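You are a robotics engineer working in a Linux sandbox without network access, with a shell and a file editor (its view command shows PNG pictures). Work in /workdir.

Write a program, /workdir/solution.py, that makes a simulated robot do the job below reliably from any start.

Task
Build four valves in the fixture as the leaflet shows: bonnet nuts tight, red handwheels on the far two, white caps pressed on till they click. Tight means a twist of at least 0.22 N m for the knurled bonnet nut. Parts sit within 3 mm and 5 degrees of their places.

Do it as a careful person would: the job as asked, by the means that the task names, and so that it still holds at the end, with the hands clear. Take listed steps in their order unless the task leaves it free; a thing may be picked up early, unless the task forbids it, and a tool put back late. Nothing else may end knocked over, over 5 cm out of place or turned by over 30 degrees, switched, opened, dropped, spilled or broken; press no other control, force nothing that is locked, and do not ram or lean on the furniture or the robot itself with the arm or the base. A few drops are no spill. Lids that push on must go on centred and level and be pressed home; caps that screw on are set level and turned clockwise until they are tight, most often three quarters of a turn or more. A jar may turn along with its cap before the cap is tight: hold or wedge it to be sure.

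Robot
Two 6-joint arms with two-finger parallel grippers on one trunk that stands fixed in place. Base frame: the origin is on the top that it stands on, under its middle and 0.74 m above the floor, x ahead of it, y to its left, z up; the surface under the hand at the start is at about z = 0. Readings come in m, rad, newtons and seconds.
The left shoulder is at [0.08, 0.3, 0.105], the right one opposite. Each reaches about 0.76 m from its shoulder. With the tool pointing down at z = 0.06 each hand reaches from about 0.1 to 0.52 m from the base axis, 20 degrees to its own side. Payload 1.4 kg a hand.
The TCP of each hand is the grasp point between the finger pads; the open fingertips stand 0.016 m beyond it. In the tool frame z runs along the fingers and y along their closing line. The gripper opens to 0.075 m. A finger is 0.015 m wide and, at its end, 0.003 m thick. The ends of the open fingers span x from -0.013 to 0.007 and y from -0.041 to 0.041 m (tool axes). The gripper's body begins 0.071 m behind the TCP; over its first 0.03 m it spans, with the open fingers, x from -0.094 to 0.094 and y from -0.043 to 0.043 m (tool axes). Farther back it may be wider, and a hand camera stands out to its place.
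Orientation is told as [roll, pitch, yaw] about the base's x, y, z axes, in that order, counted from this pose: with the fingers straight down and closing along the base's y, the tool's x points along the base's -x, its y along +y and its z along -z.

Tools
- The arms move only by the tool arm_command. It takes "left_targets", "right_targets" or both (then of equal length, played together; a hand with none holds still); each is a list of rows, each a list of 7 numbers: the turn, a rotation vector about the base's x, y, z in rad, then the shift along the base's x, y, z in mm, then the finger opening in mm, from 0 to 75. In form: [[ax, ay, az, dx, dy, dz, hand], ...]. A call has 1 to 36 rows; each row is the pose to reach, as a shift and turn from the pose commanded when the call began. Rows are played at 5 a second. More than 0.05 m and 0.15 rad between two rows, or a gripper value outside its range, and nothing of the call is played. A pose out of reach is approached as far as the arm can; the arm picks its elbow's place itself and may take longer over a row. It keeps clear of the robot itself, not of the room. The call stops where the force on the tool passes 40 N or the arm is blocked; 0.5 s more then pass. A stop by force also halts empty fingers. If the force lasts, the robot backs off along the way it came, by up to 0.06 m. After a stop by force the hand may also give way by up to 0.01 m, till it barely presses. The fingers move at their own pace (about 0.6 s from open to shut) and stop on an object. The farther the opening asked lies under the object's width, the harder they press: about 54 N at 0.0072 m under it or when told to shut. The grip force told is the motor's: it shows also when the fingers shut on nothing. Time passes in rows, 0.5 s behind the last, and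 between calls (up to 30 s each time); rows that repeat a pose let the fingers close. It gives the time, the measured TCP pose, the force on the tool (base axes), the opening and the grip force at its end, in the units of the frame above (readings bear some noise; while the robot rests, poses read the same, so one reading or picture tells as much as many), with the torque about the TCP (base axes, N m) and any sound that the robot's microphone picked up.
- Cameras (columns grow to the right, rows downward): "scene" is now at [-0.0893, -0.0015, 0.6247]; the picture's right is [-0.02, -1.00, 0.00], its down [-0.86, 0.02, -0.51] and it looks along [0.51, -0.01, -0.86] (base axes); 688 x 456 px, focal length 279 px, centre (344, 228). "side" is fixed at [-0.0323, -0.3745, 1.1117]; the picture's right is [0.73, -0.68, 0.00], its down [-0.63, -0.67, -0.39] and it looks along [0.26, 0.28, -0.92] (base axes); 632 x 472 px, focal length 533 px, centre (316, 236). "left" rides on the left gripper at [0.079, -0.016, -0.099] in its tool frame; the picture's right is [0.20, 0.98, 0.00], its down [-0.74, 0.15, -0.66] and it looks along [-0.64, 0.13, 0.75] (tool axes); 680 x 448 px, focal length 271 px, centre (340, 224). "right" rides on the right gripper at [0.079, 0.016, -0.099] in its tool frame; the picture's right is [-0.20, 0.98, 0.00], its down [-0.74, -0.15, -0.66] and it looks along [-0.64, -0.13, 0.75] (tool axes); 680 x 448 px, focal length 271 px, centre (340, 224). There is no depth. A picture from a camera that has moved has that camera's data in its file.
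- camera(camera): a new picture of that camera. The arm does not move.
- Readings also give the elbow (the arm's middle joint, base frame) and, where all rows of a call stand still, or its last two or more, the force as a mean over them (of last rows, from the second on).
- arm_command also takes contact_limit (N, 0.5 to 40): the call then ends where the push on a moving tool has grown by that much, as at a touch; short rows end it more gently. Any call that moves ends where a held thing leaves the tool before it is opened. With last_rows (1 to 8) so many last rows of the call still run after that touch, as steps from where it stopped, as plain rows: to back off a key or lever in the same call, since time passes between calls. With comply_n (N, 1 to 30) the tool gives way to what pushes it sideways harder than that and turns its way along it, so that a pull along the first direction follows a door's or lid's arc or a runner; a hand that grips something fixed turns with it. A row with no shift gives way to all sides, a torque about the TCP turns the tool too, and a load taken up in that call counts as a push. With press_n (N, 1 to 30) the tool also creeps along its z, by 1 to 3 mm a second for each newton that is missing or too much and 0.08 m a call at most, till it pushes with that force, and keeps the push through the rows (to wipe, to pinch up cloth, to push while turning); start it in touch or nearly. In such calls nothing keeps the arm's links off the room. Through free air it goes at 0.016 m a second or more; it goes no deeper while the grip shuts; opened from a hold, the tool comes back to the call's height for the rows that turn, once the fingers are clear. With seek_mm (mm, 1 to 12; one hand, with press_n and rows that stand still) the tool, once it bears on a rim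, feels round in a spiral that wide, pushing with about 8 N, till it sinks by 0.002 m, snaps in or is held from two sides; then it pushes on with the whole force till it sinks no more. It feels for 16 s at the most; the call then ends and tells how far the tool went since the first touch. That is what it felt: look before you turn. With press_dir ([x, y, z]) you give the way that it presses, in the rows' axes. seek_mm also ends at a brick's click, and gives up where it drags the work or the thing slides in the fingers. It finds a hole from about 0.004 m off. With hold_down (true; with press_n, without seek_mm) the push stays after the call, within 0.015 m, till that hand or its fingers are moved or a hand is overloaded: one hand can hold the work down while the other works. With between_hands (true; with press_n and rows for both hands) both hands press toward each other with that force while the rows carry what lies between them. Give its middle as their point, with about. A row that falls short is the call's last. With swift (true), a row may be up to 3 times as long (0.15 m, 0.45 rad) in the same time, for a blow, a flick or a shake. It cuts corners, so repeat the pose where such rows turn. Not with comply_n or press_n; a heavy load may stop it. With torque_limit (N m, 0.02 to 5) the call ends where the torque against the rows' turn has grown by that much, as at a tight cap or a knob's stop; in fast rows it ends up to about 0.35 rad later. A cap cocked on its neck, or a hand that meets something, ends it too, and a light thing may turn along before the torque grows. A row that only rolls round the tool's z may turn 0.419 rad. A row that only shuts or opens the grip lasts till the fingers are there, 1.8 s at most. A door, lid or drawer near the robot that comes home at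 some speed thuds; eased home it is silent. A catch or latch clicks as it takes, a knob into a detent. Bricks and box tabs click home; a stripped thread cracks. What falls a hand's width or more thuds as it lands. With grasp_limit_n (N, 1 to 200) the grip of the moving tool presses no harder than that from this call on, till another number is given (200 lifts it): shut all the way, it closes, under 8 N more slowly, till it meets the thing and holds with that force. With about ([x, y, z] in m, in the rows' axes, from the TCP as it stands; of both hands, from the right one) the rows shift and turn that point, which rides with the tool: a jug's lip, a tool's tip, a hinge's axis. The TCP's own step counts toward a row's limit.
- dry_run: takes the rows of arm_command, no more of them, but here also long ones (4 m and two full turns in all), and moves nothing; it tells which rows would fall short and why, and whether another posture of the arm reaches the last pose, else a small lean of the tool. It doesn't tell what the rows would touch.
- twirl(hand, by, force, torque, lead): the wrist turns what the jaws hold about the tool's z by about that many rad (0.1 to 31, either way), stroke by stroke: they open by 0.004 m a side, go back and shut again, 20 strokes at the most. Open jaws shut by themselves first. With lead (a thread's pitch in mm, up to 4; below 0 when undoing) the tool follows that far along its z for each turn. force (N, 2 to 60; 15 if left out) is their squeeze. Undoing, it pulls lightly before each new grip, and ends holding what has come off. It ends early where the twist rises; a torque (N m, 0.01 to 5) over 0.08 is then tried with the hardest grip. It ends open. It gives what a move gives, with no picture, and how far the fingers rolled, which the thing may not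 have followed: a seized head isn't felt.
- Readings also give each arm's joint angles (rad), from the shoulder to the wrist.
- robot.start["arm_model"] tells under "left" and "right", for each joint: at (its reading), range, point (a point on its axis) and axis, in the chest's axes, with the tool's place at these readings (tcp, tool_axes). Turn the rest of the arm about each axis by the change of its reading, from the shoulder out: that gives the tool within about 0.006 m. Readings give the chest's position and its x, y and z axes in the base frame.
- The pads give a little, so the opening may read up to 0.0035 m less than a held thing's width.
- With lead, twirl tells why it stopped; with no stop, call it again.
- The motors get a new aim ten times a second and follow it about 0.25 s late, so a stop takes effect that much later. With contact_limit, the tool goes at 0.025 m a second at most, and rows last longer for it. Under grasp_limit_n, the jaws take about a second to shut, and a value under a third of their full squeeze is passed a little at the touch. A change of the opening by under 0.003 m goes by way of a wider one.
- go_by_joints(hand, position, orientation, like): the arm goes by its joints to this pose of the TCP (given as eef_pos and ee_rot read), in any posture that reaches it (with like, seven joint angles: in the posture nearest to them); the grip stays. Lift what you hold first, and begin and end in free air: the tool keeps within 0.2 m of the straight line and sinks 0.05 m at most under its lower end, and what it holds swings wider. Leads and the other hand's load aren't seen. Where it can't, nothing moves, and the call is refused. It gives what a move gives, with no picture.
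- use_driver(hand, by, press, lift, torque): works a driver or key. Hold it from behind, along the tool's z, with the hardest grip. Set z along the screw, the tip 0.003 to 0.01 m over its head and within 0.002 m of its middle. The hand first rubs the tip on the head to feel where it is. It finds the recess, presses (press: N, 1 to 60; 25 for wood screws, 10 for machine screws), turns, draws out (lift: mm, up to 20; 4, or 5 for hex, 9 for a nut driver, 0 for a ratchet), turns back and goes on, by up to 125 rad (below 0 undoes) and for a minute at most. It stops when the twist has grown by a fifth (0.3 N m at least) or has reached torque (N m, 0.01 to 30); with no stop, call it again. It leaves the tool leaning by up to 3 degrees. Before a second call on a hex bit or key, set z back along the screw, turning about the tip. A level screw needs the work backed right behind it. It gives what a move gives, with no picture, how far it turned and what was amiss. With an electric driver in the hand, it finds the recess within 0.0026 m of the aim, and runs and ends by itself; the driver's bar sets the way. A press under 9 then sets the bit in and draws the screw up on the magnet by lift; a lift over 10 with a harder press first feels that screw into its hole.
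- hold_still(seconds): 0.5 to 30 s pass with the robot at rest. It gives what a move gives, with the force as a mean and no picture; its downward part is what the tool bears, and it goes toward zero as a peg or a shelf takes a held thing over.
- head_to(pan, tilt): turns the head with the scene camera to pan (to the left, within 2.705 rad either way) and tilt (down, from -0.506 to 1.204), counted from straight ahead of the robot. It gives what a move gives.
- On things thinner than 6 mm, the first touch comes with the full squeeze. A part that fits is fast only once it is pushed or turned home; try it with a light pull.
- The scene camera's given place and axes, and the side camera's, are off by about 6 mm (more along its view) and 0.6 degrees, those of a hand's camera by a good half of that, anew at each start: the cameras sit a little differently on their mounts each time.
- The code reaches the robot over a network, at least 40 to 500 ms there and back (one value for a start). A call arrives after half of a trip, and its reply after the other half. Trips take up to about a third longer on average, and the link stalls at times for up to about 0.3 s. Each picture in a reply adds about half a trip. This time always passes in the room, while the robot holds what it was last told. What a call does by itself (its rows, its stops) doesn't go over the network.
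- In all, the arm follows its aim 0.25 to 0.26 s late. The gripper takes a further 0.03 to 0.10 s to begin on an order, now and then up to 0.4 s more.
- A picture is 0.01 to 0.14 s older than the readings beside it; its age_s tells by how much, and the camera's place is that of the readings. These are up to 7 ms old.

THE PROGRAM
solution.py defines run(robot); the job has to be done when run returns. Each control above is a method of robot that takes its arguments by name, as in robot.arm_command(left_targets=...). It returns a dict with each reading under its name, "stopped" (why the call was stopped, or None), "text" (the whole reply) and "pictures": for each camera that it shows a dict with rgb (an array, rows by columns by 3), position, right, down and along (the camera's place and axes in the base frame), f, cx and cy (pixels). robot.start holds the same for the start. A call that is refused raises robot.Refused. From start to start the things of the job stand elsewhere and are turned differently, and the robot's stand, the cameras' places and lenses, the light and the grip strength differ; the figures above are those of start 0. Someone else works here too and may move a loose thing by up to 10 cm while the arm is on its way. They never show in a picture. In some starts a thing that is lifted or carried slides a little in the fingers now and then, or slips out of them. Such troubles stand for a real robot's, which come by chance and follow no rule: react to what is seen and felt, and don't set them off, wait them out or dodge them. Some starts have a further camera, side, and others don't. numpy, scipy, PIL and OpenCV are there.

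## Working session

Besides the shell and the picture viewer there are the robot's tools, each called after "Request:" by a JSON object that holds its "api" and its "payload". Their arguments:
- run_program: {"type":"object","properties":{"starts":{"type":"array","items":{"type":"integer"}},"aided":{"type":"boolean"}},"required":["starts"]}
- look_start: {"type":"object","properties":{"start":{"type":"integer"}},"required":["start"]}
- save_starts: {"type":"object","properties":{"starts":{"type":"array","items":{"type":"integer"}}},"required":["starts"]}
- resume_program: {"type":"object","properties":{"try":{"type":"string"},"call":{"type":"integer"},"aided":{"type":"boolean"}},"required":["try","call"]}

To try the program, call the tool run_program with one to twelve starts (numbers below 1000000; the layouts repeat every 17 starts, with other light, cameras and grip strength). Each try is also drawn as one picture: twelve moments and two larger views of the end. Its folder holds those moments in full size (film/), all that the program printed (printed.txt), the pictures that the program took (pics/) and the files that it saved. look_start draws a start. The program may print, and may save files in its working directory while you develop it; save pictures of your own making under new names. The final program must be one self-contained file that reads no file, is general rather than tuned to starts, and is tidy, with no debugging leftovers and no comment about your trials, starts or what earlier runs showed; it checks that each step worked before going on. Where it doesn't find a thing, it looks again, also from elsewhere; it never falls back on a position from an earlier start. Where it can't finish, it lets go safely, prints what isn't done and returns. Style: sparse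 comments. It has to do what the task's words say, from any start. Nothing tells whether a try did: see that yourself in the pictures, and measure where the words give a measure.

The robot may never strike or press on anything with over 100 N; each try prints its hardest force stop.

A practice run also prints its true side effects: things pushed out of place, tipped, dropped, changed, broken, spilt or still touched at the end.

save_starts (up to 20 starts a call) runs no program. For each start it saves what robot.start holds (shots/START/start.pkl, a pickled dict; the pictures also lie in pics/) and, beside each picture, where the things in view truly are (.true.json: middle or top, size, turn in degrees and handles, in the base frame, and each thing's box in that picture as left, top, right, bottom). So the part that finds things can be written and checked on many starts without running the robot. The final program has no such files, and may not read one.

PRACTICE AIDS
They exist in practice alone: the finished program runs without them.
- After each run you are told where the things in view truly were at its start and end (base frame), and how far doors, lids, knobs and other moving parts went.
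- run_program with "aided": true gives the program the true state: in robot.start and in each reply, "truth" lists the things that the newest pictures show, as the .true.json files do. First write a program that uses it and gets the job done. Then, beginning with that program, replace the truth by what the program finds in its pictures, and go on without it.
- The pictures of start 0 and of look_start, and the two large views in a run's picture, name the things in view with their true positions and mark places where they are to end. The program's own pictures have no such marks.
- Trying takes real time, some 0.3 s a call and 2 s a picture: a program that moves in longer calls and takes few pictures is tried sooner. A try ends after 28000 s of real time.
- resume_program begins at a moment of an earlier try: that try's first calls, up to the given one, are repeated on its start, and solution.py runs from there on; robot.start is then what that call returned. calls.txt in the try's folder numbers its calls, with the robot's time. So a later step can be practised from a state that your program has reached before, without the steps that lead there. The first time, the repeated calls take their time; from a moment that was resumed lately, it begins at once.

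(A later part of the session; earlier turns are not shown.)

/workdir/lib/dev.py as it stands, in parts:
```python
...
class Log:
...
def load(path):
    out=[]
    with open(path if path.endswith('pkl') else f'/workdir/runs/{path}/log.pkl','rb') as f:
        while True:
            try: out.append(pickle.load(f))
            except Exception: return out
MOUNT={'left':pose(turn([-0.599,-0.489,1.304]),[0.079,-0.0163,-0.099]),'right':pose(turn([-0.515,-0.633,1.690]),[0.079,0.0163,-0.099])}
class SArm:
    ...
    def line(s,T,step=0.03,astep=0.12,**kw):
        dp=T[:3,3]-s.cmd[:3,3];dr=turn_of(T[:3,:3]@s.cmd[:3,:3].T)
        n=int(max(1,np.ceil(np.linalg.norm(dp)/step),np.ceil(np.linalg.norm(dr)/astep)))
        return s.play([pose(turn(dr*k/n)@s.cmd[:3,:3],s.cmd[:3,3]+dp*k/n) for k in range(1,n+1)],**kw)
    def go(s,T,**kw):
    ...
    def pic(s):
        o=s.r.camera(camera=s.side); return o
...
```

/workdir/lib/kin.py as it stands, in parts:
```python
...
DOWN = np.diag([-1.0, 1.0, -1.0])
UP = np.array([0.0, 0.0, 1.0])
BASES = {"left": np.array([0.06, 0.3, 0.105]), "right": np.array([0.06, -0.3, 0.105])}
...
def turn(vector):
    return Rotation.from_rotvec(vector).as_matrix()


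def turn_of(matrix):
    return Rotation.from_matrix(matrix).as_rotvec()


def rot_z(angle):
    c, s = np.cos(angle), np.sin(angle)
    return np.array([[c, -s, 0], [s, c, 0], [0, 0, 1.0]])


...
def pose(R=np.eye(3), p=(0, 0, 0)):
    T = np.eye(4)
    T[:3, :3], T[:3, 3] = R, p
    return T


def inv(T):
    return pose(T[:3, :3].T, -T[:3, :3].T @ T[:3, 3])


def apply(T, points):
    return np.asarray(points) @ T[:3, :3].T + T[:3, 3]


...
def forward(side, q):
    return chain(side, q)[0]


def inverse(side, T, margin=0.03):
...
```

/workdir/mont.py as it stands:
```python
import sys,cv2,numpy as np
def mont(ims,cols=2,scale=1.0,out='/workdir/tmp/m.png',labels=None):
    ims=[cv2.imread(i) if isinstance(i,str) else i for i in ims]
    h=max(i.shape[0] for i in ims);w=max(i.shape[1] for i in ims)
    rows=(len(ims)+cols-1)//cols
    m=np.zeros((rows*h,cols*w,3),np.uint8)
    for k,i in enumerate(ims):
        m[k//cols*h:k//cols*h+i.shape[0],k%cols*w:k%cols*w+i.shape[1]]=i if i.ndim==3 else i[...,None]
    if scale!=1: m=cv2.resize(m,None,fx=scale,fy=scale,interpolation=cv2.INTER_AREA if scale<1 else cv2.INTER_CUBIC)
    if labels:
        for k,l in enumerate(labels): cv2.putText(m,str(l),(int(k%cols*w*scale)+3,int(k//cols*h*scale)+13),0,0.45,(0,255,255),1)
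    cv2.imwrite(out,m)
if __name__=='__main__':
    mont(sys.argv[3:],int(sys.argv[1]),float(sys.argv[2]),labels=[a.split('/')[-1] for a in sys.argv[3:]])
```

View /workdir/tmp/m.png

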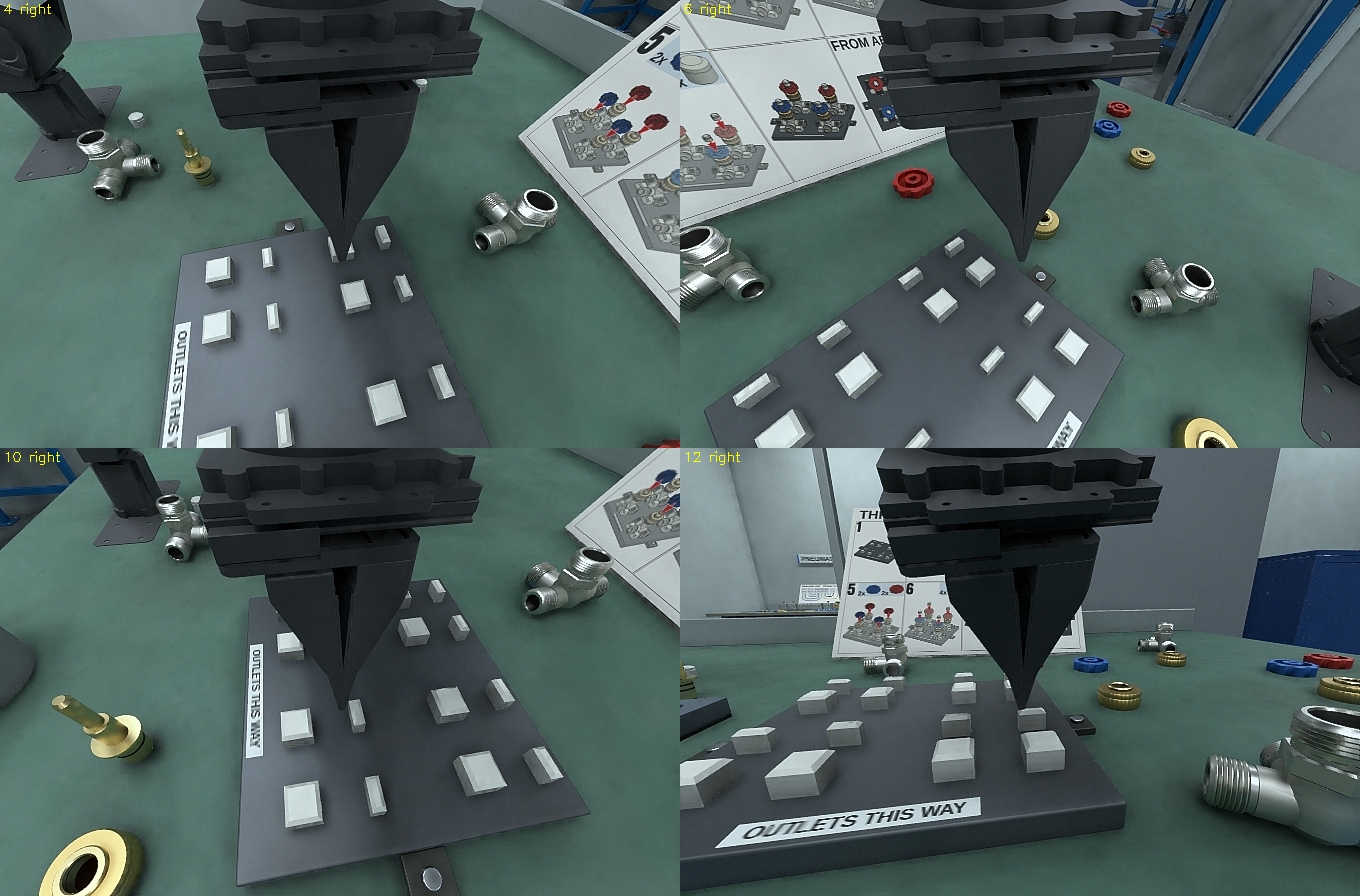

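```bash
cd /workdir; cat > tmp/f2.py <<'EOF'
import sys; sys.path.insert(0,'/workdir/lib'); sys.path.insert(0,'/workdir')
from dev import *
from mont import mont
import cv2
from scipy.optimize import least_squares
from scipy.spatial import cKDTree
L=load('003_start0')
def cam(p): return pose(Rotation.from_matrix(np.array([p['right'],p['down'],p['along']]).T).as_matrix(),p['position'])
ids=[2,4,6,8,10,12,14]
pics=[L[i][2]['pictures']['right'] for i in ids]
names='sx by bx bl bw sxo sl sw h h1 c x0 x1 y1 t f cx cy k1'.split()
G=np.array([48,22.5,-21.5,10,8.5,16,4.5,8.5,10,6,2,-105,80,100,12,270.7,339.5,223.5,0.])
def segs(G,eye):
    sx,by,bx,bl,bw,sxo,sl,sw,h,h1,c,x0,x1,y1,t=G[:15]
    S=[];V=[]
    sq=np.array([[1,1],[-1,1],[-1,-1],[1,-1]])
    for nx in (-sx,sx):
      for ny in (-55,55):
        for sy in (-1,1):
          for x,l,w in ((bx,bl,bw),(sxo,sl,sw)):
            ce=np.array([nx+x,ny+sy*by])
            rings=[np.c_[ce+sq*[l-k,w-k],np.full(4,z)] for k,z in ((0,0),(0,h1),(c,h))]
            side=[];ch=[]
            for i in range(4):
                j=(i+1)%4
                for a,b,o in ((rings[0],rings[1],side),(rings[1],rings[2],ch)):
                    o.append(np.cross(a[j]-a[i],b[i]-a[i])@(eye-a[i])>0 if eye is not None else True)
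            for i in range(4):
                j=(i+1)%4
                S+=[(rings[0][i],rings[0][j]),(rings[1][i],rings[1][j]),(rings[2][i],rings[2][j]),(rings[0][j],rings[1][j]),(rings[1][j],rings[2][j])]
                V+=[side[i],side[i]!=ch[i],2 if ch[i] else 1,side[i]!=side[j],ch[i]!=ch[j]]
    r=np.array([[x1,y1,0],[x0,y1,0],[x0,-y1,0],[x1,-y1,0]])
    for i in range(4):
        j=(i+1)%4
        vis=eye is not None and np.cross(r[j]-r[i],UP)@(eye-r[i])>0
        S+=[(r[i],r[j]),(r[i]-t*UP,r[j]-t*UP)];V+=[3*(not vis),3*vis]
    return np.array(S),np.array(V,int)
def proj(G,C,X):
    Y=(X-C[:3,3])@C[:3,:3]; u=Y[...,:2]/np.maximum(Y[...,2:],1)
    u=u*(1+G[18]*(u**2).sum(-1,keepdims=True))
    return u*G[15]+G[16:18]
F=pose(rot_z(-0.015),[327,-47,12])
Cs=[];masks=[]
for p in pics:
    C=cam(p);C[:3,3]*=1000;C=inv(F)@C
    m=np.ones((448,680),np.uint8); cv2.fillPoly(m,[np.array([[330,180],[346,180],[372,240],[420,300],[490,320],[490,448],[190,448],[195,370],[255,320],[275,280]])],0); masks.append(m)
    n,lab,st,c=cv2.connectedComponentsWithStats((cv2.medianBlur(p['rgb'].min(2),3)>135).astype(np.uint8))
    c=c[(st[:,4]>60)&(st[:,4]<4000)]
    X=np.array([[nx+x,ny+s*22.5,8] for nx in (-48,48) for ny in (-55,55) for s in (-1,1) for x in (-21.5,16)])
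    uv=proj(G,C,X);tr=cKDTree(c)
    best=max(((np.exp(-tr.query(uv+[a,b])[0]**2/72).sum(),a,b) for a in range(-40,41,3) for b in range(-40,41,3)))
    d,k=tr.query(uv+best[1:]);ok=d<14
    def mk(x): return pose(turn(x[:3])@C[:3,:3],C[:3,3]+x[3:])
    r=least_squares(lambda x:np.r_[(proj(G,mk(x),X[ok])-c[k[ok]]).ravel(),x[:3]*20,x[3:]/10],np.zeros(6),loss='soft_l1')
    Cs.append(mk(r.x))
for it,rng in enumerate((7,5,3,2,2)):
    obs=[]
    for p,C,m in zip(pics,Cs,masks):
        S,V=segs(G,C[:3,3]); uv=proj(G,C,S); I=[];T=[]
        for i in np.nonzero(V)[0]:
            ln=np.linalg.norm(uv[i,1]-uv[i,0])
            if ln>7:
                n=int(min(ln/4,40)); e=min(3/ln,0.5) if ln<300 else 0.02; I+=[i]*n; T+=list(np.linspace(e,1-e,n))
        I=np.array(I);T=np.array(T)[:,None]
        X=S[I,0]*(1-T)+S[I,1]*T;u=proj(G,C,X);d=proj(G,C,X+(S[I,1]-S[I,0])*1e-3)-u;nn=d[:,::-1]*[1,-1]/np.linalg.norm(d,axis=1,keepdims=True)
        s=np.arange(-rng-1,rng+1.01,0.25)
        q=(u[:,None]+nn[:,None]*s[None,:,None]).astype(np.float32)
        prof=cv2.remap(cv2.GaussianBlur(p['rgb'].astype(np.float32),(0,0),0.7),q[...,0],q[...,1],cv2.INTER_CUBIC)
        g=np.linalg.norm(prof[:,4:]-prof[:,:-4],axis=2);k=g.argmax(1);off=s[2:-2][k]
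        ok=(g.max(1)>10)&(np.abs(off)<rng)&(cv2.remap(m,q[...,0],q[...,1],cv2.INTER_NEAREST).min(1)>0)
        if it<3: ok&=V[I]!=2
        obs.append((I[ok],T[ok],(u+nn*off[:,None])[ok],nn[ok],np.where(V[I]==1,1,0.4)[ok]))
    def un(x): return x[:len(G)],[pose(turn(y[:3]/100)@C[:3,:3],C[:3,3]+y[3:]) for y,C in zip(x[len(G):].reshape(-1,6),Cs)]
    def res(x):
        g,cs=un(x);S,_=segs(g,None)
        return np.concatenate([w*((proj(g,C,S[I,0]*(1-T)+S[I,1]*T)-u)*nn).sum(1) for (I,T,u,nn,w),C in zip(obs,cs)]+[(g[15:]-[270.7,339.5,223.5,0])*([100,100,100,1e4] if it!=3 else 0.01)])
    r=least_squares(res,np.r_[G,np.zeros(6*len(Cs))],loss='soft_l1',f_scale=0.3,max_nfev=15,x_scale='jac')
    G,Cs=un(r.x); print(it,np.median(np.abs(r.fun)).round(3),' '.join(f'{n}={v:.2f}' if n!='k1' else f'k1={v:.4f}' for n,v in zip(names,G)))
    G[15:]=[270.7,339.5,223.5,0]
for p,C in zip(pics,Cs):
    N=cam(p);W=F@C
    print((W[:3,3]-N[:3,3]*1000).round(1),np.degrees(turn_of(W[:3,:3]@N[:3,:3].T)).round(2))
EOF
time python3 tmp/f2.py
```

```text
0 0.673 sx=47.46 by=22.27 bx=-21.05 bl=8.51 bw=8.33 sxo=15.57 sl=2.85 sw=7.97 h=14.35 h1=9.20 c=3.50 x0=-100.16 x1=76.99 y1=101.75 t=297.54 f=270.70 cx=339.50 cy=223.50 k1=-0.0000
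1 0.596 sx=47.42 by=22.04 bx=-21.11 bl=8.46 bw=8.52 sxo=15.63 sl=2.73 sw=8.15 h=13.81 h1=9.56 c=2.91 x0=-99.79 x1=76.88 y1=102.10 t=180.70 f=270.70 cx=339.50 cy=223.50 k1=0.0000
2 0.449 sx=47.39 by=21.96 bx=-21.08 bl=8.47 bw=8.44 sxo=15.70 sl=2.78 sw=8.60 h=13.12 h1=9.21 c=2.05 x0=-99.19 x1=76.90 y1=101.91 t=109.22 f=270.70 cx=339.50 cy=223.50 k1=-0.0000
3 0.318 sx=47.28 by=21.99 bx=-94.92 bl=8.56 bw=8.37 sxo=-58.18 sl=2.81 sw=8.84 h=13.16 h1=9.14 c=1.94 x0=-173.28 x1=3.03 y1=102.00 t=380.21 f=265.79 cx=340.61 cy=216.17 k1=0.0041
4 0.292 sx=47.29 by=21.96 bx=-95.24 bl=8.50 bw=8.58 sxo=-58.84 sl=2.88 sw=8.80 h=12.26 h1=6.98 c=2.10 x0=-172.99 x1=1.65 y1=101.16 t=380.21 f=270.70 cx=339.50 cy=223.50 k1=-0.0000
[-55.7  -3.6  -1. ] [-4.01  6.38  1.34]
[-53.9  -2.9   0.4] [-5.6   1.99  1.59]
[-67.7   2.8 -14.1] [-3.65  2.76  1.71]
[-61.8  -3.3  -1.6] [-3.52  3.93  1.56]
[-60.8  -2.5   0.1] [-5.66 -0.85  1.55]
[-60.1  -6.7  -8.1] [-5.9   2.58  0.52]
[-57.3   0.3  -5.7] [-4.88  0.23  1.43]
real	0m6.807s
user	0m10.175s
sys	0m0.323s
```

```bash
cd /workdir; python3 - <<'EOF'
s=open('tmp/f2.py').read()
s=s.replace("G=np.array([48,22.5,-21.5,10,8.5,16,4.5,8.5,10,6,2,-105,80,100,12,","G=np.array([47.5,22,-21,9.5,9,16,4,9,12,7,2,-105,78,102,12,")
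s=s.replace("if it<3: ok&=V[I]!=2","if it<3: ok&=V[I]!=3")
s=s.replace("+[(g[15:]","+[(g[:15]-G[:15])*0.3,[(g[2]+g[3]+g[5]-g[6])*100],(g[15:]")
s=s.replace("(7,5,3,2,2)","(5,4,3,5,3,2,2,2)").replace("it!=3","it!=6")
s+='''
ims=[]
for k in (3,5):
    p,C=pics[k],Cs[k];S,V=segs(G,C[:3,3]);uv=proj(G,C,S)
    im=cv2.resize(p['rgb'][...,::-1],None,fx=2,fy=2,interpolation=cv2.INTER_CUBIC)
    for a in uv[V>0]: cv2.polylines(im,[((a*2+.5)*16).astype(np.int32)],False,(0,0,255),1,cv2.LINE_AA,4)
    ims.append(im[::-1,::-1][-520:,:1000])
mont(ims,1)
'''
open('tmp/f2.py','w').write(s)
EOF
python3 tmp/f2.py
```

```text
0 0.56 sx=47.41 by=21.87 bx=-20.97 bl=8.70 bw=8.89 sxo=15.59 sl=3.37 sw=8.11 h=11.52 h1=9.83 c=0.48 x0=-105.00 x1=78.00 y1=102.00 t=12.00 f=270.70 cx=339.50 cy=223.50 k1=0.0000
1 0.266 sx=47.54 by=21.75 bx=-20.97 bl=8.48 bw=8.94 sxo=15.59 sl=3.11 sw=7.57 h=11.54 h1=13.02 c=-0.38 x0=-105.00 x1=78.00 y1=102.00 t=12.00 f=270.70 cx=339.50 cy=223.50 k1=0.0000
2 0.165 sx=47.95 by=21.71 bx=-21.11 bl=8.84 bw=9.34 sxo=15.77 sl=3.51 sw=6.90 h=11.15 h1=11.36 c=-0.08 x0=-105.00 x1=78.00 y1=102.00 t=12.00 f=270.70 cx=339.50 cy=223.50 k1=0.0000
3 0.156 sx=47.98 by=21.68 bx=-21.12 bl=8.86 bw=9.36 sxo=15.78 sl=3.52 sw=6.84 h=11.03 h1=11.07 c=-0.06 x0=-102.75 x1=78.99 y1=104.01 t=14.36 f=270.70 cx=339.50 cy=223.50 k1=-0.0000
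4 0.139 sx=47.98 by=21.67 bx=-21.13 bl=8.88 bw=9.37 sxo=15.79 sl=3.53 sw=6.77 h=11.07 h1=11.06 c=-0.06 x0=-102.52 x1=79.23 y1=104.12 t=14.69 f=270.70 cx=339.50 cy=223.50 k1=0.0000
5 0.091 sx=48.00 by=21.66 bx=-21.14 bl=8.84 bw=9.34 sxo=15.80 sl=3.50 sw=6.69 h=11.14 h1=10.96 c=-0.09 x0=-102.79 x1=79.33 y1=104.13 t=14.38 f=270.70 cx=339.50 cy=223.50 k1=0.0000
6 0.094 sx=48.01 by=21.66 bx=-21.14 bl=8.82 bw=9.31 sxo=15.79 sl=3.48 sw=6.68 h=11.34 h1=11.03 c=-0.10 x0=-102.96 x1=79.41 y1=104.19 t=14.16 f=270.55 cx=339.63 cy=223.09 k1=0.0009
7 0.127 sx=47.97 by=21.66 bx=-21.13 bl=8.79 bw=9.28 sxo=15.79 sl=3.45 sw=6.64 h=11.38 h1=10.68 c=-0.14 x0=-102.97 x1=79.39 y1=104.18 t=14.04 f=270.70 cx=339.50 cy=223.50 k1=0.0000
[11.4 -3.5  6.8] [-4.3   3.1   1.21]
[17.  -4.6 10.9] [-4.78  0.91  1.28]
[ 6.9  2.1 -1.2] [-4.06  3.01  1.51]
[ 9.5 -2.1  5.2] [-4.37  2.6   1.2 ]
[17.3 -4.  11.4] [-4.89  0.8   1.36]
[ 8.7 -8.1 -4.4] [-6.02  1.36  0.25]
[18.9 -0.1  6.8] [-4.76  0.65  1.44]
```

View /workdir/tmp/m.png

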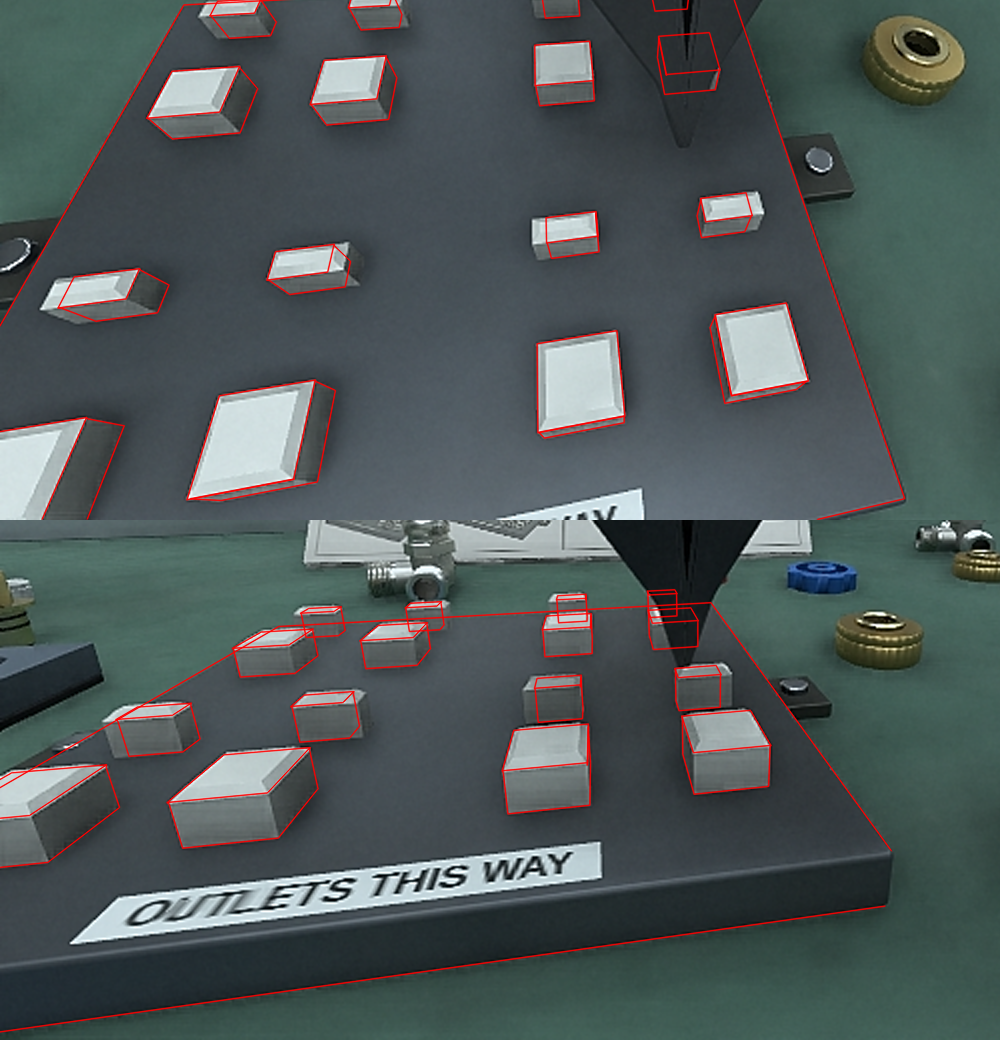

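```bash
cd /workdir; python3 - <<'EOF'
s=open('tmp/f2.py').read()
s=s.replace("G=np.array([47.5,22,-21,9.5,9,16,4,9,12,7,2,-105,78,102,12,","G=np.array([48,21.66,-21.14,8.84,9.34,15.8,3.5,9,12.5,10.7,2,-102.8,79.3,104.1,14,")
s=s.replace("ce=np.array([nx+x,ny+sy*by])","ce=np.array([nx+x,ny+sy*(by if x<0 else G[19])])")
s=s.replace("223.5,0.])","223.5,0.,24])").replace("cy k1'","cy k1 sy'").replace("(g[15:]","(g[15:19]").replace("G[15:]=","G[15:19]=").replace("(5,4,3,5,3,2,2,2)","(5,3,2,3,1.5,1.5,1.5,1.5)").replace("G[:15])*0.3","G[:15])*(30 if it<2 else 0.3)").replace("it!=6","True")
open('tmp/f2.py','w').write(s)
EOF
python3 tmp/f2.py | sed -n 7,8p; python3 - <<'EOF'
import sys; sys.path.insert(0,'/workdir/lib'); sys.path.insert(0,'/workdir')
from dev import *
from mont import mont
import cv2
L=load('003_start0');ims=[]
for i in (10,32):
    im=list(L[i][2]['pictures'].values())[0]['rgb'][160:370,140:580,::-1]
    ims.append(cv2.resize(((im/255)**0.55*255).astype(np.uint8),None,fx=2.5,fy=2.5,interpolation=cv2.INTER_CUBIC))
mont(ims,1)
EOF
ls runs/003_start0/film
```

```text
6 0.042 sx=48.01 by=21.65 bx=-21.15 bl=8.88 bw=9.37 sxo=15.81 sl=3.53 sw=8.52 h=11.03 h1=10.95 c=-0.05 x0=-102.87 x1=79.36 y1=104.08 t=14.32 f=270.70 cx=339.50 cy=223.50 k1=0.0000 sy=23.50
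7 0.033 sx=48.01 by=21.65 bx=-21.15 bl=8.87 bw=9.36 sxo=15.81 sl=3.52 sw=8.51 h=11.09 h1=10.96 c=-0.06 x0=-102.89 x1=79.39 y1=104.10 t=14.26 f=270.70 cx=339.50 cy=223.50 k1=0.0000 sy=23.50
00_0s.png
01_8s.png
02_13s.png
03_26s.png
04_33s.png
05_38s.png
06_46s.png
07_56s.png
08_64s.png
09_77s.png
10_84s.png
11_86s.png
```

View /workdir/tmp/m.png

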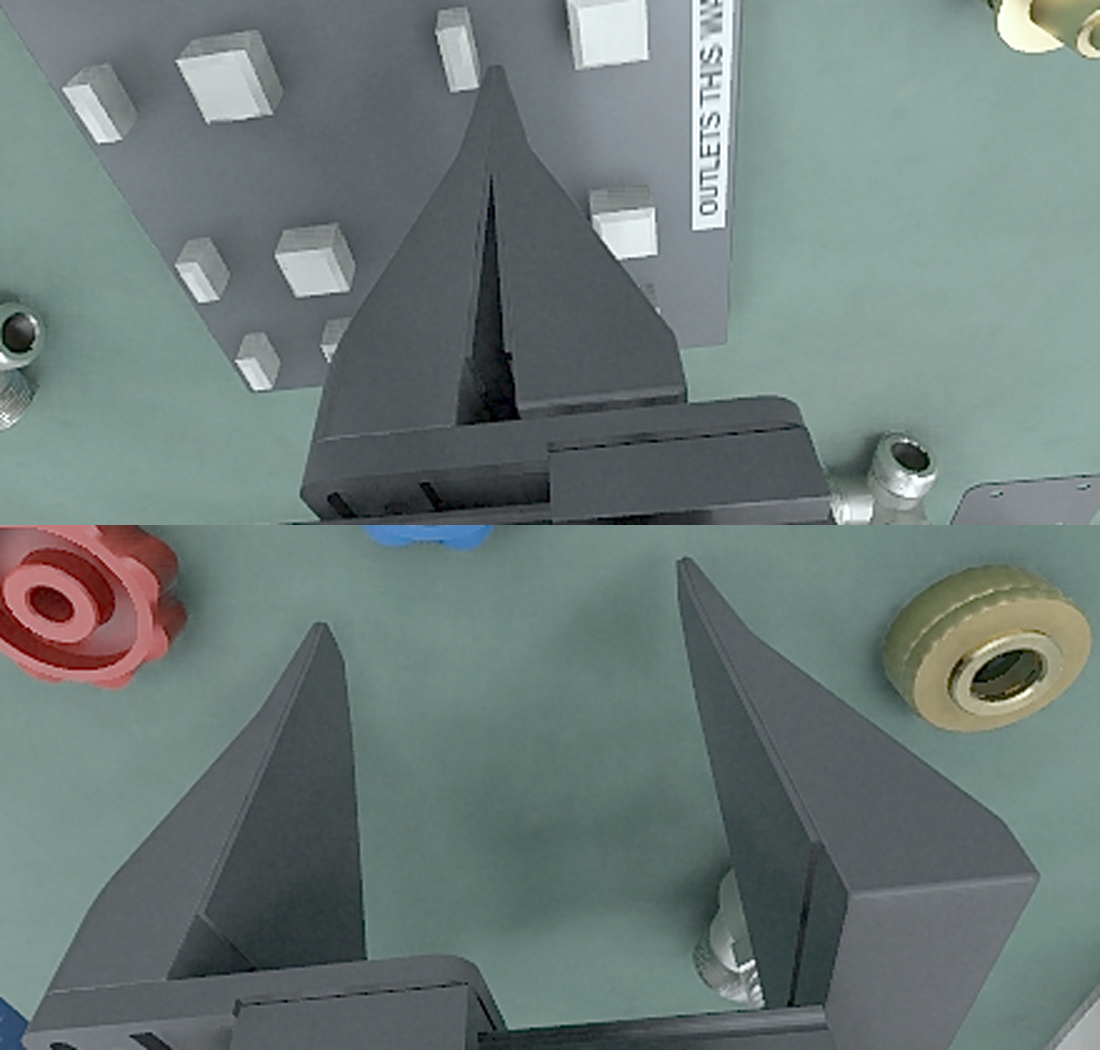

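```bash
cd /workdir; cat > lib/vis0.py <<'EOF'
import cv2
from kin import *
PLATE_TOP=0.0142
NESTS=np.array([[0.048,0.055],[0.048,-0.055],[-0.048,0.055],[-0.048,-0.055]])
PLATE=np.array([[-0.1029,-0.1041,0],[0.0794,0.1041,PLATE_TOP]])
BLOCKS=np.array([[[x+cx-l,y+s*cy-w,PLATE_TOP],[x+cx+l,y+s*cy+w,PLATE_TOP+0.011]] for x,y in NESTS for s in (-1,1)
   for cx,cy,l,w in ((-0.02115,0.02165,0.00887,0.00936),(0.0158,0.0235,0.0035,0.0085))])
class View:
    def __init__(self,picture,T=None):
        self.rgb=np.ascontiguousarray(picture['rgb']); self.f=picture['f']; self.centre=np.array([picture['cx'],picture['cy']])-0.5
        axes=np.array([picture['right'],picture['down'],picture['along']]).T
        self.T=pose(turn(turn_of(axes)),picture['position']) if T is None else T
        self.soft=cv2.GaussianBlur(self.rgb.astype(np.float32),(0,0),0.7)
        self.free=np.ones(self.rgb.shape[:2],np.uint8)
    def pixels(self,Y): return Y[...,:2]/np.maximum(Y[...,2:],0.005)*self.f+self.centre
    def project(self,X): return self.pixels(apply(inv(self.T),X))
def sample(image,px,how=cv2.INTER_LINEAR):
    px=np.asarray(px,np.float32)
    if px.ndim==2: return sample(image,px[None],how)[0]
    return cv2.remap(image,px[...,0],px[...,1],how)
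def find_fixture(view):
    cell=0.002
    xs,ys=np.arange(0,0.7,cell),np.arange(-0.7,0.7,cell)
    X=np.stack([*np.meshgrid(xs,ys,indexing='ij'),np.full((len(xs),len(ys)),0.022)],-1)
    top=np.log(sample(view.soft.min(2),view.project(X))+15)
    top-=cv2.GaussianBlur(top,(0,0),8)
    g=np.stack(np.meshgrid(*[np.arange(-55,56)*cell]*2,indexing='ij'),-1)
    best=(-1,)
    for yaw in np.radians(np.arange(-44,45,2.0)):
        u=g@rot_z(yaw)[:2,:2]
        t=np.any([np.all((u>b[0,:2]-0.001)&(u<b[1,:2]+0.001),-1) for b in BLOCKS],0).astype(np.float32)
        t=cv2.GaussianBlur(t,(0,0),1)-cv2.GaussianBlur(t,(0,0),8)
        _,s,_,(j,i)=cv2.minMaxLoc(cv2.matchTemplate(top,t,cv2.TM_CCOEFF_NORMED))
        if s>best[0]: best=(s,pose(rot_z(yaw),[xs[i+55],ys[j+55],0]))
    return best
if __name__=='__main__':
    import pickle
    for s in range(17):
        d=pickle.load(open(f'/workdir/shots/{s}/start.pkl','rb'))
        print(s,end=' ')
        for c in ('scene','side'):
            sc,F=find_fixture(View(d['pictures'][c])); print(round(sc,2),F[:2,3].round(3),np.degrees(turn_of(F[:3,:3])[2]).round(),end=' | ')
        print()
EOF
cd lib; time python3 vis0.py; cd ..
cat > solution.py <<'EOF'
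import sys; sys.path.insert(0,'/workdir/lib')
from dev import *
from vis0 import *
def run(robot):
    robot=Log(robot); t=time.time()
    arms={s:SArm(robot,s) for s in BASES}
    F=max([find_fixture(View(p)) for c,p in robot.start['pictures'].items() if c in('scene','side')],key=lambda x:x[0])[1]
    rng=np.random.default_rng(int(F[1,3]*1000)%100)
    for side,A in arms.items():
        sg=1 if side=='left' else -1
        for g in (75,50,25,0):
            A.go(forward(side,[sg*0.9,-0.2,0.6,-0.1,0,-sg*1.2]),g=g); A.line(A.cmd); A.pic()
        A.go(forward(side,[sg*1.6,-0.2,0.4,-0.1,0,0]))
    robot.head_to(pan=0,tilt=1.0); robot.camera(camera='scene')
    for side,A in arms.items():
        sg=1 if side=='left' else -1
        P=[]
        for k in range(20000):
            R=rot_z(rng.uniform(-3.1,3.1))@turn([rng.normal()*0.2,rng.normal()*0.2,0])@DOWN
            T=pose(R,F[:3,3]+[rng.uniform(-.25,.25),rng.uniform(-.3,.3),rng.uniform(0.11,0.18)])
            if T[0,3]>F[0,3]+0.1 or np.hypot(*T[:2,3])<0.2 or inverse(side,T,0.08) is None or np.linalg.norm(T[:2,3]-BASES[side][:2])<0.17: continue
            Y=apply(inv(T@MOUNT[side])@F,BLOCKS.mean(1));u=Y[:,:2]/Y[:,2:]*270.7+[340,224]
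            if np.sum((Y[:,2]>0)&(u[:,0]>20)&(u[:,0]<660)&(u[:,1]>20)&(u[:,1]<170+np.abs(u[:,0]-340)))>=11: P.append(T)
            if len(P)==22: break
        P.sort(key=lambda T:inverse(side,T)[5])
        for T in P: A.go(T); A.pic()
        if np.linalg.norm(F[:2,3]-BASES[side][:2])<0.38:
            T=pose(rot_z(-sg*0.5)@DOWN,F[:3,3]+[0.02,sg*0.02,0.1]); A.go(T); A.pic(); q=inverse(side,T)
            for j in (0,4,5,3):
                for d in (0.06,0.04,0.02,0.01,0,-0.06,-0.04,-0.02,-0.01,0):
                    A.line(forward(side,q+np.eye(6)[j]*d)); A.pic()
        A.go(forward(side,[sg*1.6,-0.2,0.4,-0.1,0,0]))
    print(time.time()-t)
EOF
```

```text
0 0.86 [ 0.326 -0.048] 0.0 | 0.89 [ 0.326 -0.038] 0.0 | 
1 0.87 [0.276 0.1  ] 0.0 | 0.86 [0.278 0.094] 0.0 | 
2 0.83 [0.308 0.048] 0.0 | 0.86 [0.328 0.05 ] 0.0 | 
3 0.8 [0.326 0.052] 0.0 | 0.85 [0.322 0.054] 0.0 | 
4 0.79 [0.322 0.252] 0.0 | 0.3 [0.304 0.246] 0.0 | 
5 0.86 [0.33  0.058] 0.0 | 0.86 [0.32  0.052] 0.0 | 
6 0.83 [0.32  0.054] 0.0 | 0.85 [0.322 0.048] 0.0 | 
7 0.87 [0.228 0.16 ] 0.0 | 0.56 [0.218 0.148] 0.0 | 
8 0.86 [0.326 0.148] 0.0 | 0.89 [0.322 0.152] 0.0 | 
9 0.82 [ 0.306 -0.254] 0.0 | 0.49 [ 0.32  -0.258] 0.0 | 
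10 0.86 [ 0.322 -0.246] 0.0 | 0.9 [ 0.332 -0.252] 0.0 | 
11 0.78 [0.316 0.05 ] 0.0 | 0.68 [0.322 0.044] 0.0 | 
12 0.83 [0.312 0.052] 0.0 | 0.85 [0.324 0.058] 0.0 | 
13 0.86 [0.312 0.052] 0.0 | 0.64 [0.322 0.042] 0.0 | 
14 0.87 [0.326 0.088] 0.0 | 0.87 [0.332 0.102] 0.0 | 
15 0.83 [ 0.326 -0.154] 0.0 | 1.0 [0.268 0.564] -26.0 | 
16 0.82 [ 0.322 -0.15 ] 0.0 | 0.67 [ 0.318 -0.14 ] 0.0 | 
real	0m21.850s
user	0m21.217s
sys	0m0.463s
```

Request:
{"api": "run_program", "payload": {"starts": [0,3,5,12]}}

```text
start 0: the program ran to its end; ended at 200 s after 201 calls; force stops 0; side effects: none; picture: runs/004_start0/film.png
truly, at the start (base frame, m): nickel-plated valve body middle [0.154, 0.183, 0.025], turned 84.0 degrees; valve spindle middle [0.23, 0.155, 0.032], turned -124.0 degrees; red handwheel middle [0.504, -0.164, 0.007], turned -139.0 degrees; nickel-plated valve body middle [0.507, 0.026, 0.025], turned -171.0 degrees; valve spindle middle [0.149, -0.073, 0.032], turned 61.0 degrees; red handwheel middle [0.428, -0.568, 0.007], turned 162.0 degrees; nickel-plated valve body middle [0.215, -0.239, 0.025], turned 51.0 degrees; valve spindle middle [0.305, 0.235, 0.032], turned 175.0 degrees; blue handwheel middle [0.407, -0.482, 0.007], turned -148.0 degrees; nickel-plated valve body middle [0.561, -0.4, 0.025], turned 163.0 degrees; valve spindle middle [0.432, 0.195, 0.032], turned -13.0 degrees; blue handwheel middle [0.473, -0.246, 0.007], turned 26.0 degrees; knurled bonnet nut middle [0.149, -0.138, 0.009], turned -115.0 degrees; white spindle cap middle [0.341, 0.38, 0.007], turned 129.0 degrees; knurled bonnet nut middle [0.351, -0.222, 0.009], turned 127.0 degrees; white spindle cap middle [0.141, 0.283, 0.007], turned 174.0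 degrees
truly, at the end (base frame, m): nickel-plated valve body middle [0.154, 0.183, 0.025], turned 84.0 degrees; valve spindle middle [0.23, 0.155, 0.032], turned -124.0 degrees; red handwheel middle [0.504, -0.164, 0.007], turned -139.0 degrees; nickel-plated valve body middle [0.507, 0.026, 0.025], turned -171.0 degrees; valve spindle middle [0.149, -0.073, 0.032], turned 61.0 degrees; red handwheel middle [0.428, -0.568, 0.007], turned 162.0 degrees; nickel-plated valve body middle [0.215, -0.239, 0.025], turned 51.0 degrees; valve spindle middle [0.305, 0.235, 0.032], turned 175.0 degrees; blue handwheel middle [0.407, -0.482, 0.007], turned -148.0 degrees; nickel-plated valve body middle [0.561, -0.4, 0.025], turned 163.0 degrees; valve spindle middle [0.432, 0.195, 0.032], turned -13.0 degrees; blue handwheel middle [0.473, -0.246, 0.007], turned 26.0 degrees; knurled bonnet nut middle [0.149, -0.138, 0.009], turned -115.0 degrees; white spindle cap middle [0.341, 0.38, 0.007], turned 129.0 degrees; knurled bonnet nut middle [0.351, -0.222, 0.009], turned 127.0 degrees; white spindle cap middle [0.141, 0.283, 0.007], turned 174.0 degrees
329.3828523159027

start 3: the program ran to its end; ended at 197 s after 202 calls; force stops 0; side effects: none; picture: runs/004_start3/film.png
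truly, at the start (base frame, m): nickel-plated valve body middle [0.169, 0.116, 0.025], turned -71.0 degrees; valve spindle middle [0.213, 0.204, 0.032], turned -11.0 degrees; red handwheel middle [0.465, 0.005, 0.007], turned 54.0 degrees; nickel-plated valve body middle [0.481, 0.335, 0.025], turned -169.0 degrees; red handwheel middle [0.308, -0.329, 0.007], turned -5.0 degrees; nickel-plated valve body middle [0.306, -0.161, 0.025], turned -15.0 degrees; valve spindle middle [0.136, 0.178, 0.015], turned -115.0 degrees; blue handwheel middle [0.437, -0.351, 0.007], turned -51.0 degrees; nickel-plated valve body middle [0.156, -0.005, 0.025], turned 163.0 degrees; valve spindle middle [0.434, 0.206, 0.032], turned 106.0 degrees; blue handwheel middle [0.414, -0.226, 0.007], turned -36.0 degrees; knurled bonnet nut middle [0.513, -0.156, 0.009], turned -9.0 degrees; white spindle cap middle [0.469, 0.445, 0.007], turned -37.0 degrees; knurled bonnet nut middle [0.152, -0.173, 0.009], turned 154.0 degrees; white spindle cap middle [0.437, 0.096, 0.007], turned 164.0 degrees; knurled bonnet nut middle [0.301, -0.252, 0.009], turned -98.0 degrees
truly, at the end (base frame, m): nickel-plated valve body middle [0.169, 0.116, 0.025], turned -71.0 degrees; valve spindle middle [0.213, 0.204, 0.032], turned -11.0 degrees; red handwheel middle [0.465, 0.005, 0.007], turned 54.0 degrees; nickel-plated valve body middle [0.481, 0.335, 0.025], turned -169.0 degrees; valve spindle middle [0.199, 0.372, 0.032], turned -134.0 degrees; red handwheel middle [0.308, -0.329, 0.007], turned -5.0 degrees; nickel-plated valve body middle [0.306, -0.161, 0.025], turned -15.0 degrees; valve spindle middle [0.136, 0.178, 0.015], turned -115.0 degrees; blue handwheel middle [0.437, -0.351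, 0.007], turned -51.0 degrees; nickel-plated valve body middle [0.156, -0.005, 0.025], turned 163.0 degrees; valve spindle middle [0.434, 0.206, 0.032], turned 106.0 degrees; blue handwheel middle [0.414, -0.226, 0.007], turned -36.0 degrees; knurled bonnet nut middle [0.513, -0.156, 0.009], turned -9.0 degrees; white spindle cap middle [0.469, 0.445, 0.007], turned -37.0 degrees; knurled bonnet nut middle [0.152, -0.173, 0.009], turned 154.0 degrees; white spindle cap middle [0.437, 0.096, 0.007], turned 164.0 degrees
327.01562428474426

start 5: the program ran to its end; ended at 178 s after 202 calls; force stops 0; side effects: none; picture: runs/004_start5/film.png
truly, at the start (base frame, m): nickel-plated valve body middle [0.264, 0.354, 0.025], turned -84.0 degrees; valve spindle middle [0.181, 0.229, 0.032], turned -88.0 degrees; red handwheel middle [0.244, -0.108, 0.007], turned 160.0 degrees; nickel-plated valve body middle [0.143, 0.133, 0.025], turned 83.0 degrees; valve spindle middle [0.587, 0.223, 0.032], turned 61.0 degrees; red handwheel middle [0.488, -0.317, 0.007], turned 162.0 degrees; nickel-plated valve body middle [0.176, -0.195, 0.025], turned 152.0 degrees; valve spindle middle [0.417, 0.218, 0.032], turned -92.0 degrees; blue handwheel middle [0.362, -0.385, 0.007], turned 150.0 degrees; nickel-plated valve body middle [0.273, -0.218, 0.025], turned 73.0 degrees; valve spindle middle [0.419, 0.264, 0.032], turned 113.0 degrees; blue handwheel middle [0.414, -0.144, 0.007], turned 140.0 degrees; knurled bonnet nut middle [0.18, -0.036, 0.009], turned -115.0 degrees; white spindle cap middle [0.441, 0.112, 0.007], turned -101.0 degrees; knurled bonnet nut middle [0.14, -0.107, 0.009], turned 66.0 degrees; white spindle cap middle [0.483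, 0.068, 0.007], turned 54.0 degrees
truly, at the end (base frame, m): nickel-plated valve body middle [0.264, 0.354, 0.025], turned -84.0 degrees; valve spindle middle [0.181, 0.229, 0.032], turned -88.0 degrees; red handwheel middle [0.244, -0.108, 0.007], turned 160.0 degrees; nickel-plated valve body middle [0.143, 0.133, 0.025], turned 83.0 degrees; valve spindle middle [0.587, 0.223, 0.032], turned 61.0 degrees; red handwheel middle [0.488, -0.317, 0.007], turned 162.0 degrees; nickel-plated valve body middle [0.176, -0.195, 0.025], turned 152.0 degrees; valve spindle middle [0.417, 0.218, 0.032], turned -92.0 degrees; blue handwheel middle [0.362, -0.385, 0.007], turned 150.0 degrees; nickel-plated valve body middle [0.273, -0.218, 0.025], turned 73.0 degrees; valve spindle middle [0.419, 0.264, 0.032], turned 113.0 degrees; blue handwheel middle [0.414, -0.144, 0.007], turned 140.0 degrees; knurled bonnet nut middle [0.18, -0.036, 0.009], turned -115.0 degrees; white spindle cap middle [0.441, 0.112, 0.007], turned -101.0 degrees; knurled bonnet nut middle [0.14, -0.107, 0.009], turned 66.0 degrees; white spindle cap middle [0.483, 0.068, 0.007], turned 54.0 degrees
305.01188373565674

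start 12: the program ran to its end; ended at 176 s after 201 calls; force stops 0; side effects: none; picture: runs/004_start12/film.png
truly, at the start (base frame, m): nickel-plated valve body middle [0.151, 0.237, 0.025], turned 105.0 degrees; valve spindle middle [0.461, 0.261, 0.032], turned -18.0 degrees; red handwheel middle [0.417, -0.085, 0.007], turned 97.0 degrees; nickel-plated valve body middle [0.127, 0.05, 0.025], turned -130.0 degrees; valve spindle middle [0.269, 0.333, 0.032], turned 20.0 degrees; red handwheel middle [0.462, -0.221, 0.007], turned 101.0 degrees; nickel-plated valve body middle [0.295, -0.15, 0.025], turned -55.0 degrees; valve spindle middle [0.303, 0.249, 0.032], turned -91.0 degrees; blue handwheel middle [0.41, -0.42, 0.007], turned -170.0 degrees; nickel-plated valve body middle [0.18, -0.341, 0.025], turned -48.0 degrees; valve spindle middle [0.571, 0.279, 0.032], turned -119.0 degrees; blue handwheel middle [0.197, -0.219, 0.007], turned 144.0 degrees; knurled bonnet nut middle [0.13, -0.081, 0.009], turned 106.0 degrees; white spindle cap middle [0.463, 0.115, 0.007], turned 147.0 degrees; knurled bonnet nut middle [0.506, -0.003, 0.009], turned 161.0 degrees; white spindle cap middle [0.453, 0.06, 0.007], turned 99.0 degrees
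truly, at the end (base frame, m): nickel-plated valve body middle [0.151, 0.237, 0.025], turned 105.0 degrees; valve spindle middle [0.461, 0.261, 0.032], turned -18.0 degrees; red handwheel middle [0.417, -0.085, 0.007], turned 97.0 degrees; nickel-plated valve body middle [0.127, 0.05, 0.025], turned -130.0 degrees; valve spindle middle [0.269, 0.333, 0.032], turned 20.0 degrees; red handwheel middle [0.462, -0.221, 0.007], turned 101.0 degrees; nickel-plated valve body middle [0.295, -0.15, 0.025], turned -55.0 degrees; valve spindle middle [0.303, 0.249, 0.032], turned -91.0 degrees; blue handwheel middle [0.41, -0.42, 0.007], turned -170.0 degrees; nickel-plated valve body middle [0.18, -0.341, 0.025], turned -48.0 degrees; valve spindle middle [0.571, 0.279, 0.032], turned -119.0 degrees; blue handwheel middle [0.197, -0.219, 0.007], turned 144.0 degrees; knurled bonnet nut middle [0.13, -0.081, 0.009], turned 106.0 degrees; white spindle cap middle [0.463, 0.115, 0.007], turned 147.0 degrees; knurled bonnet nut middle [0.506, -0.003, 0.009], turned 161.0 degrees; white spindle cap middle [0.453, 0.06, 0.007], turned 99.0 degrees
301.9074957370758
```

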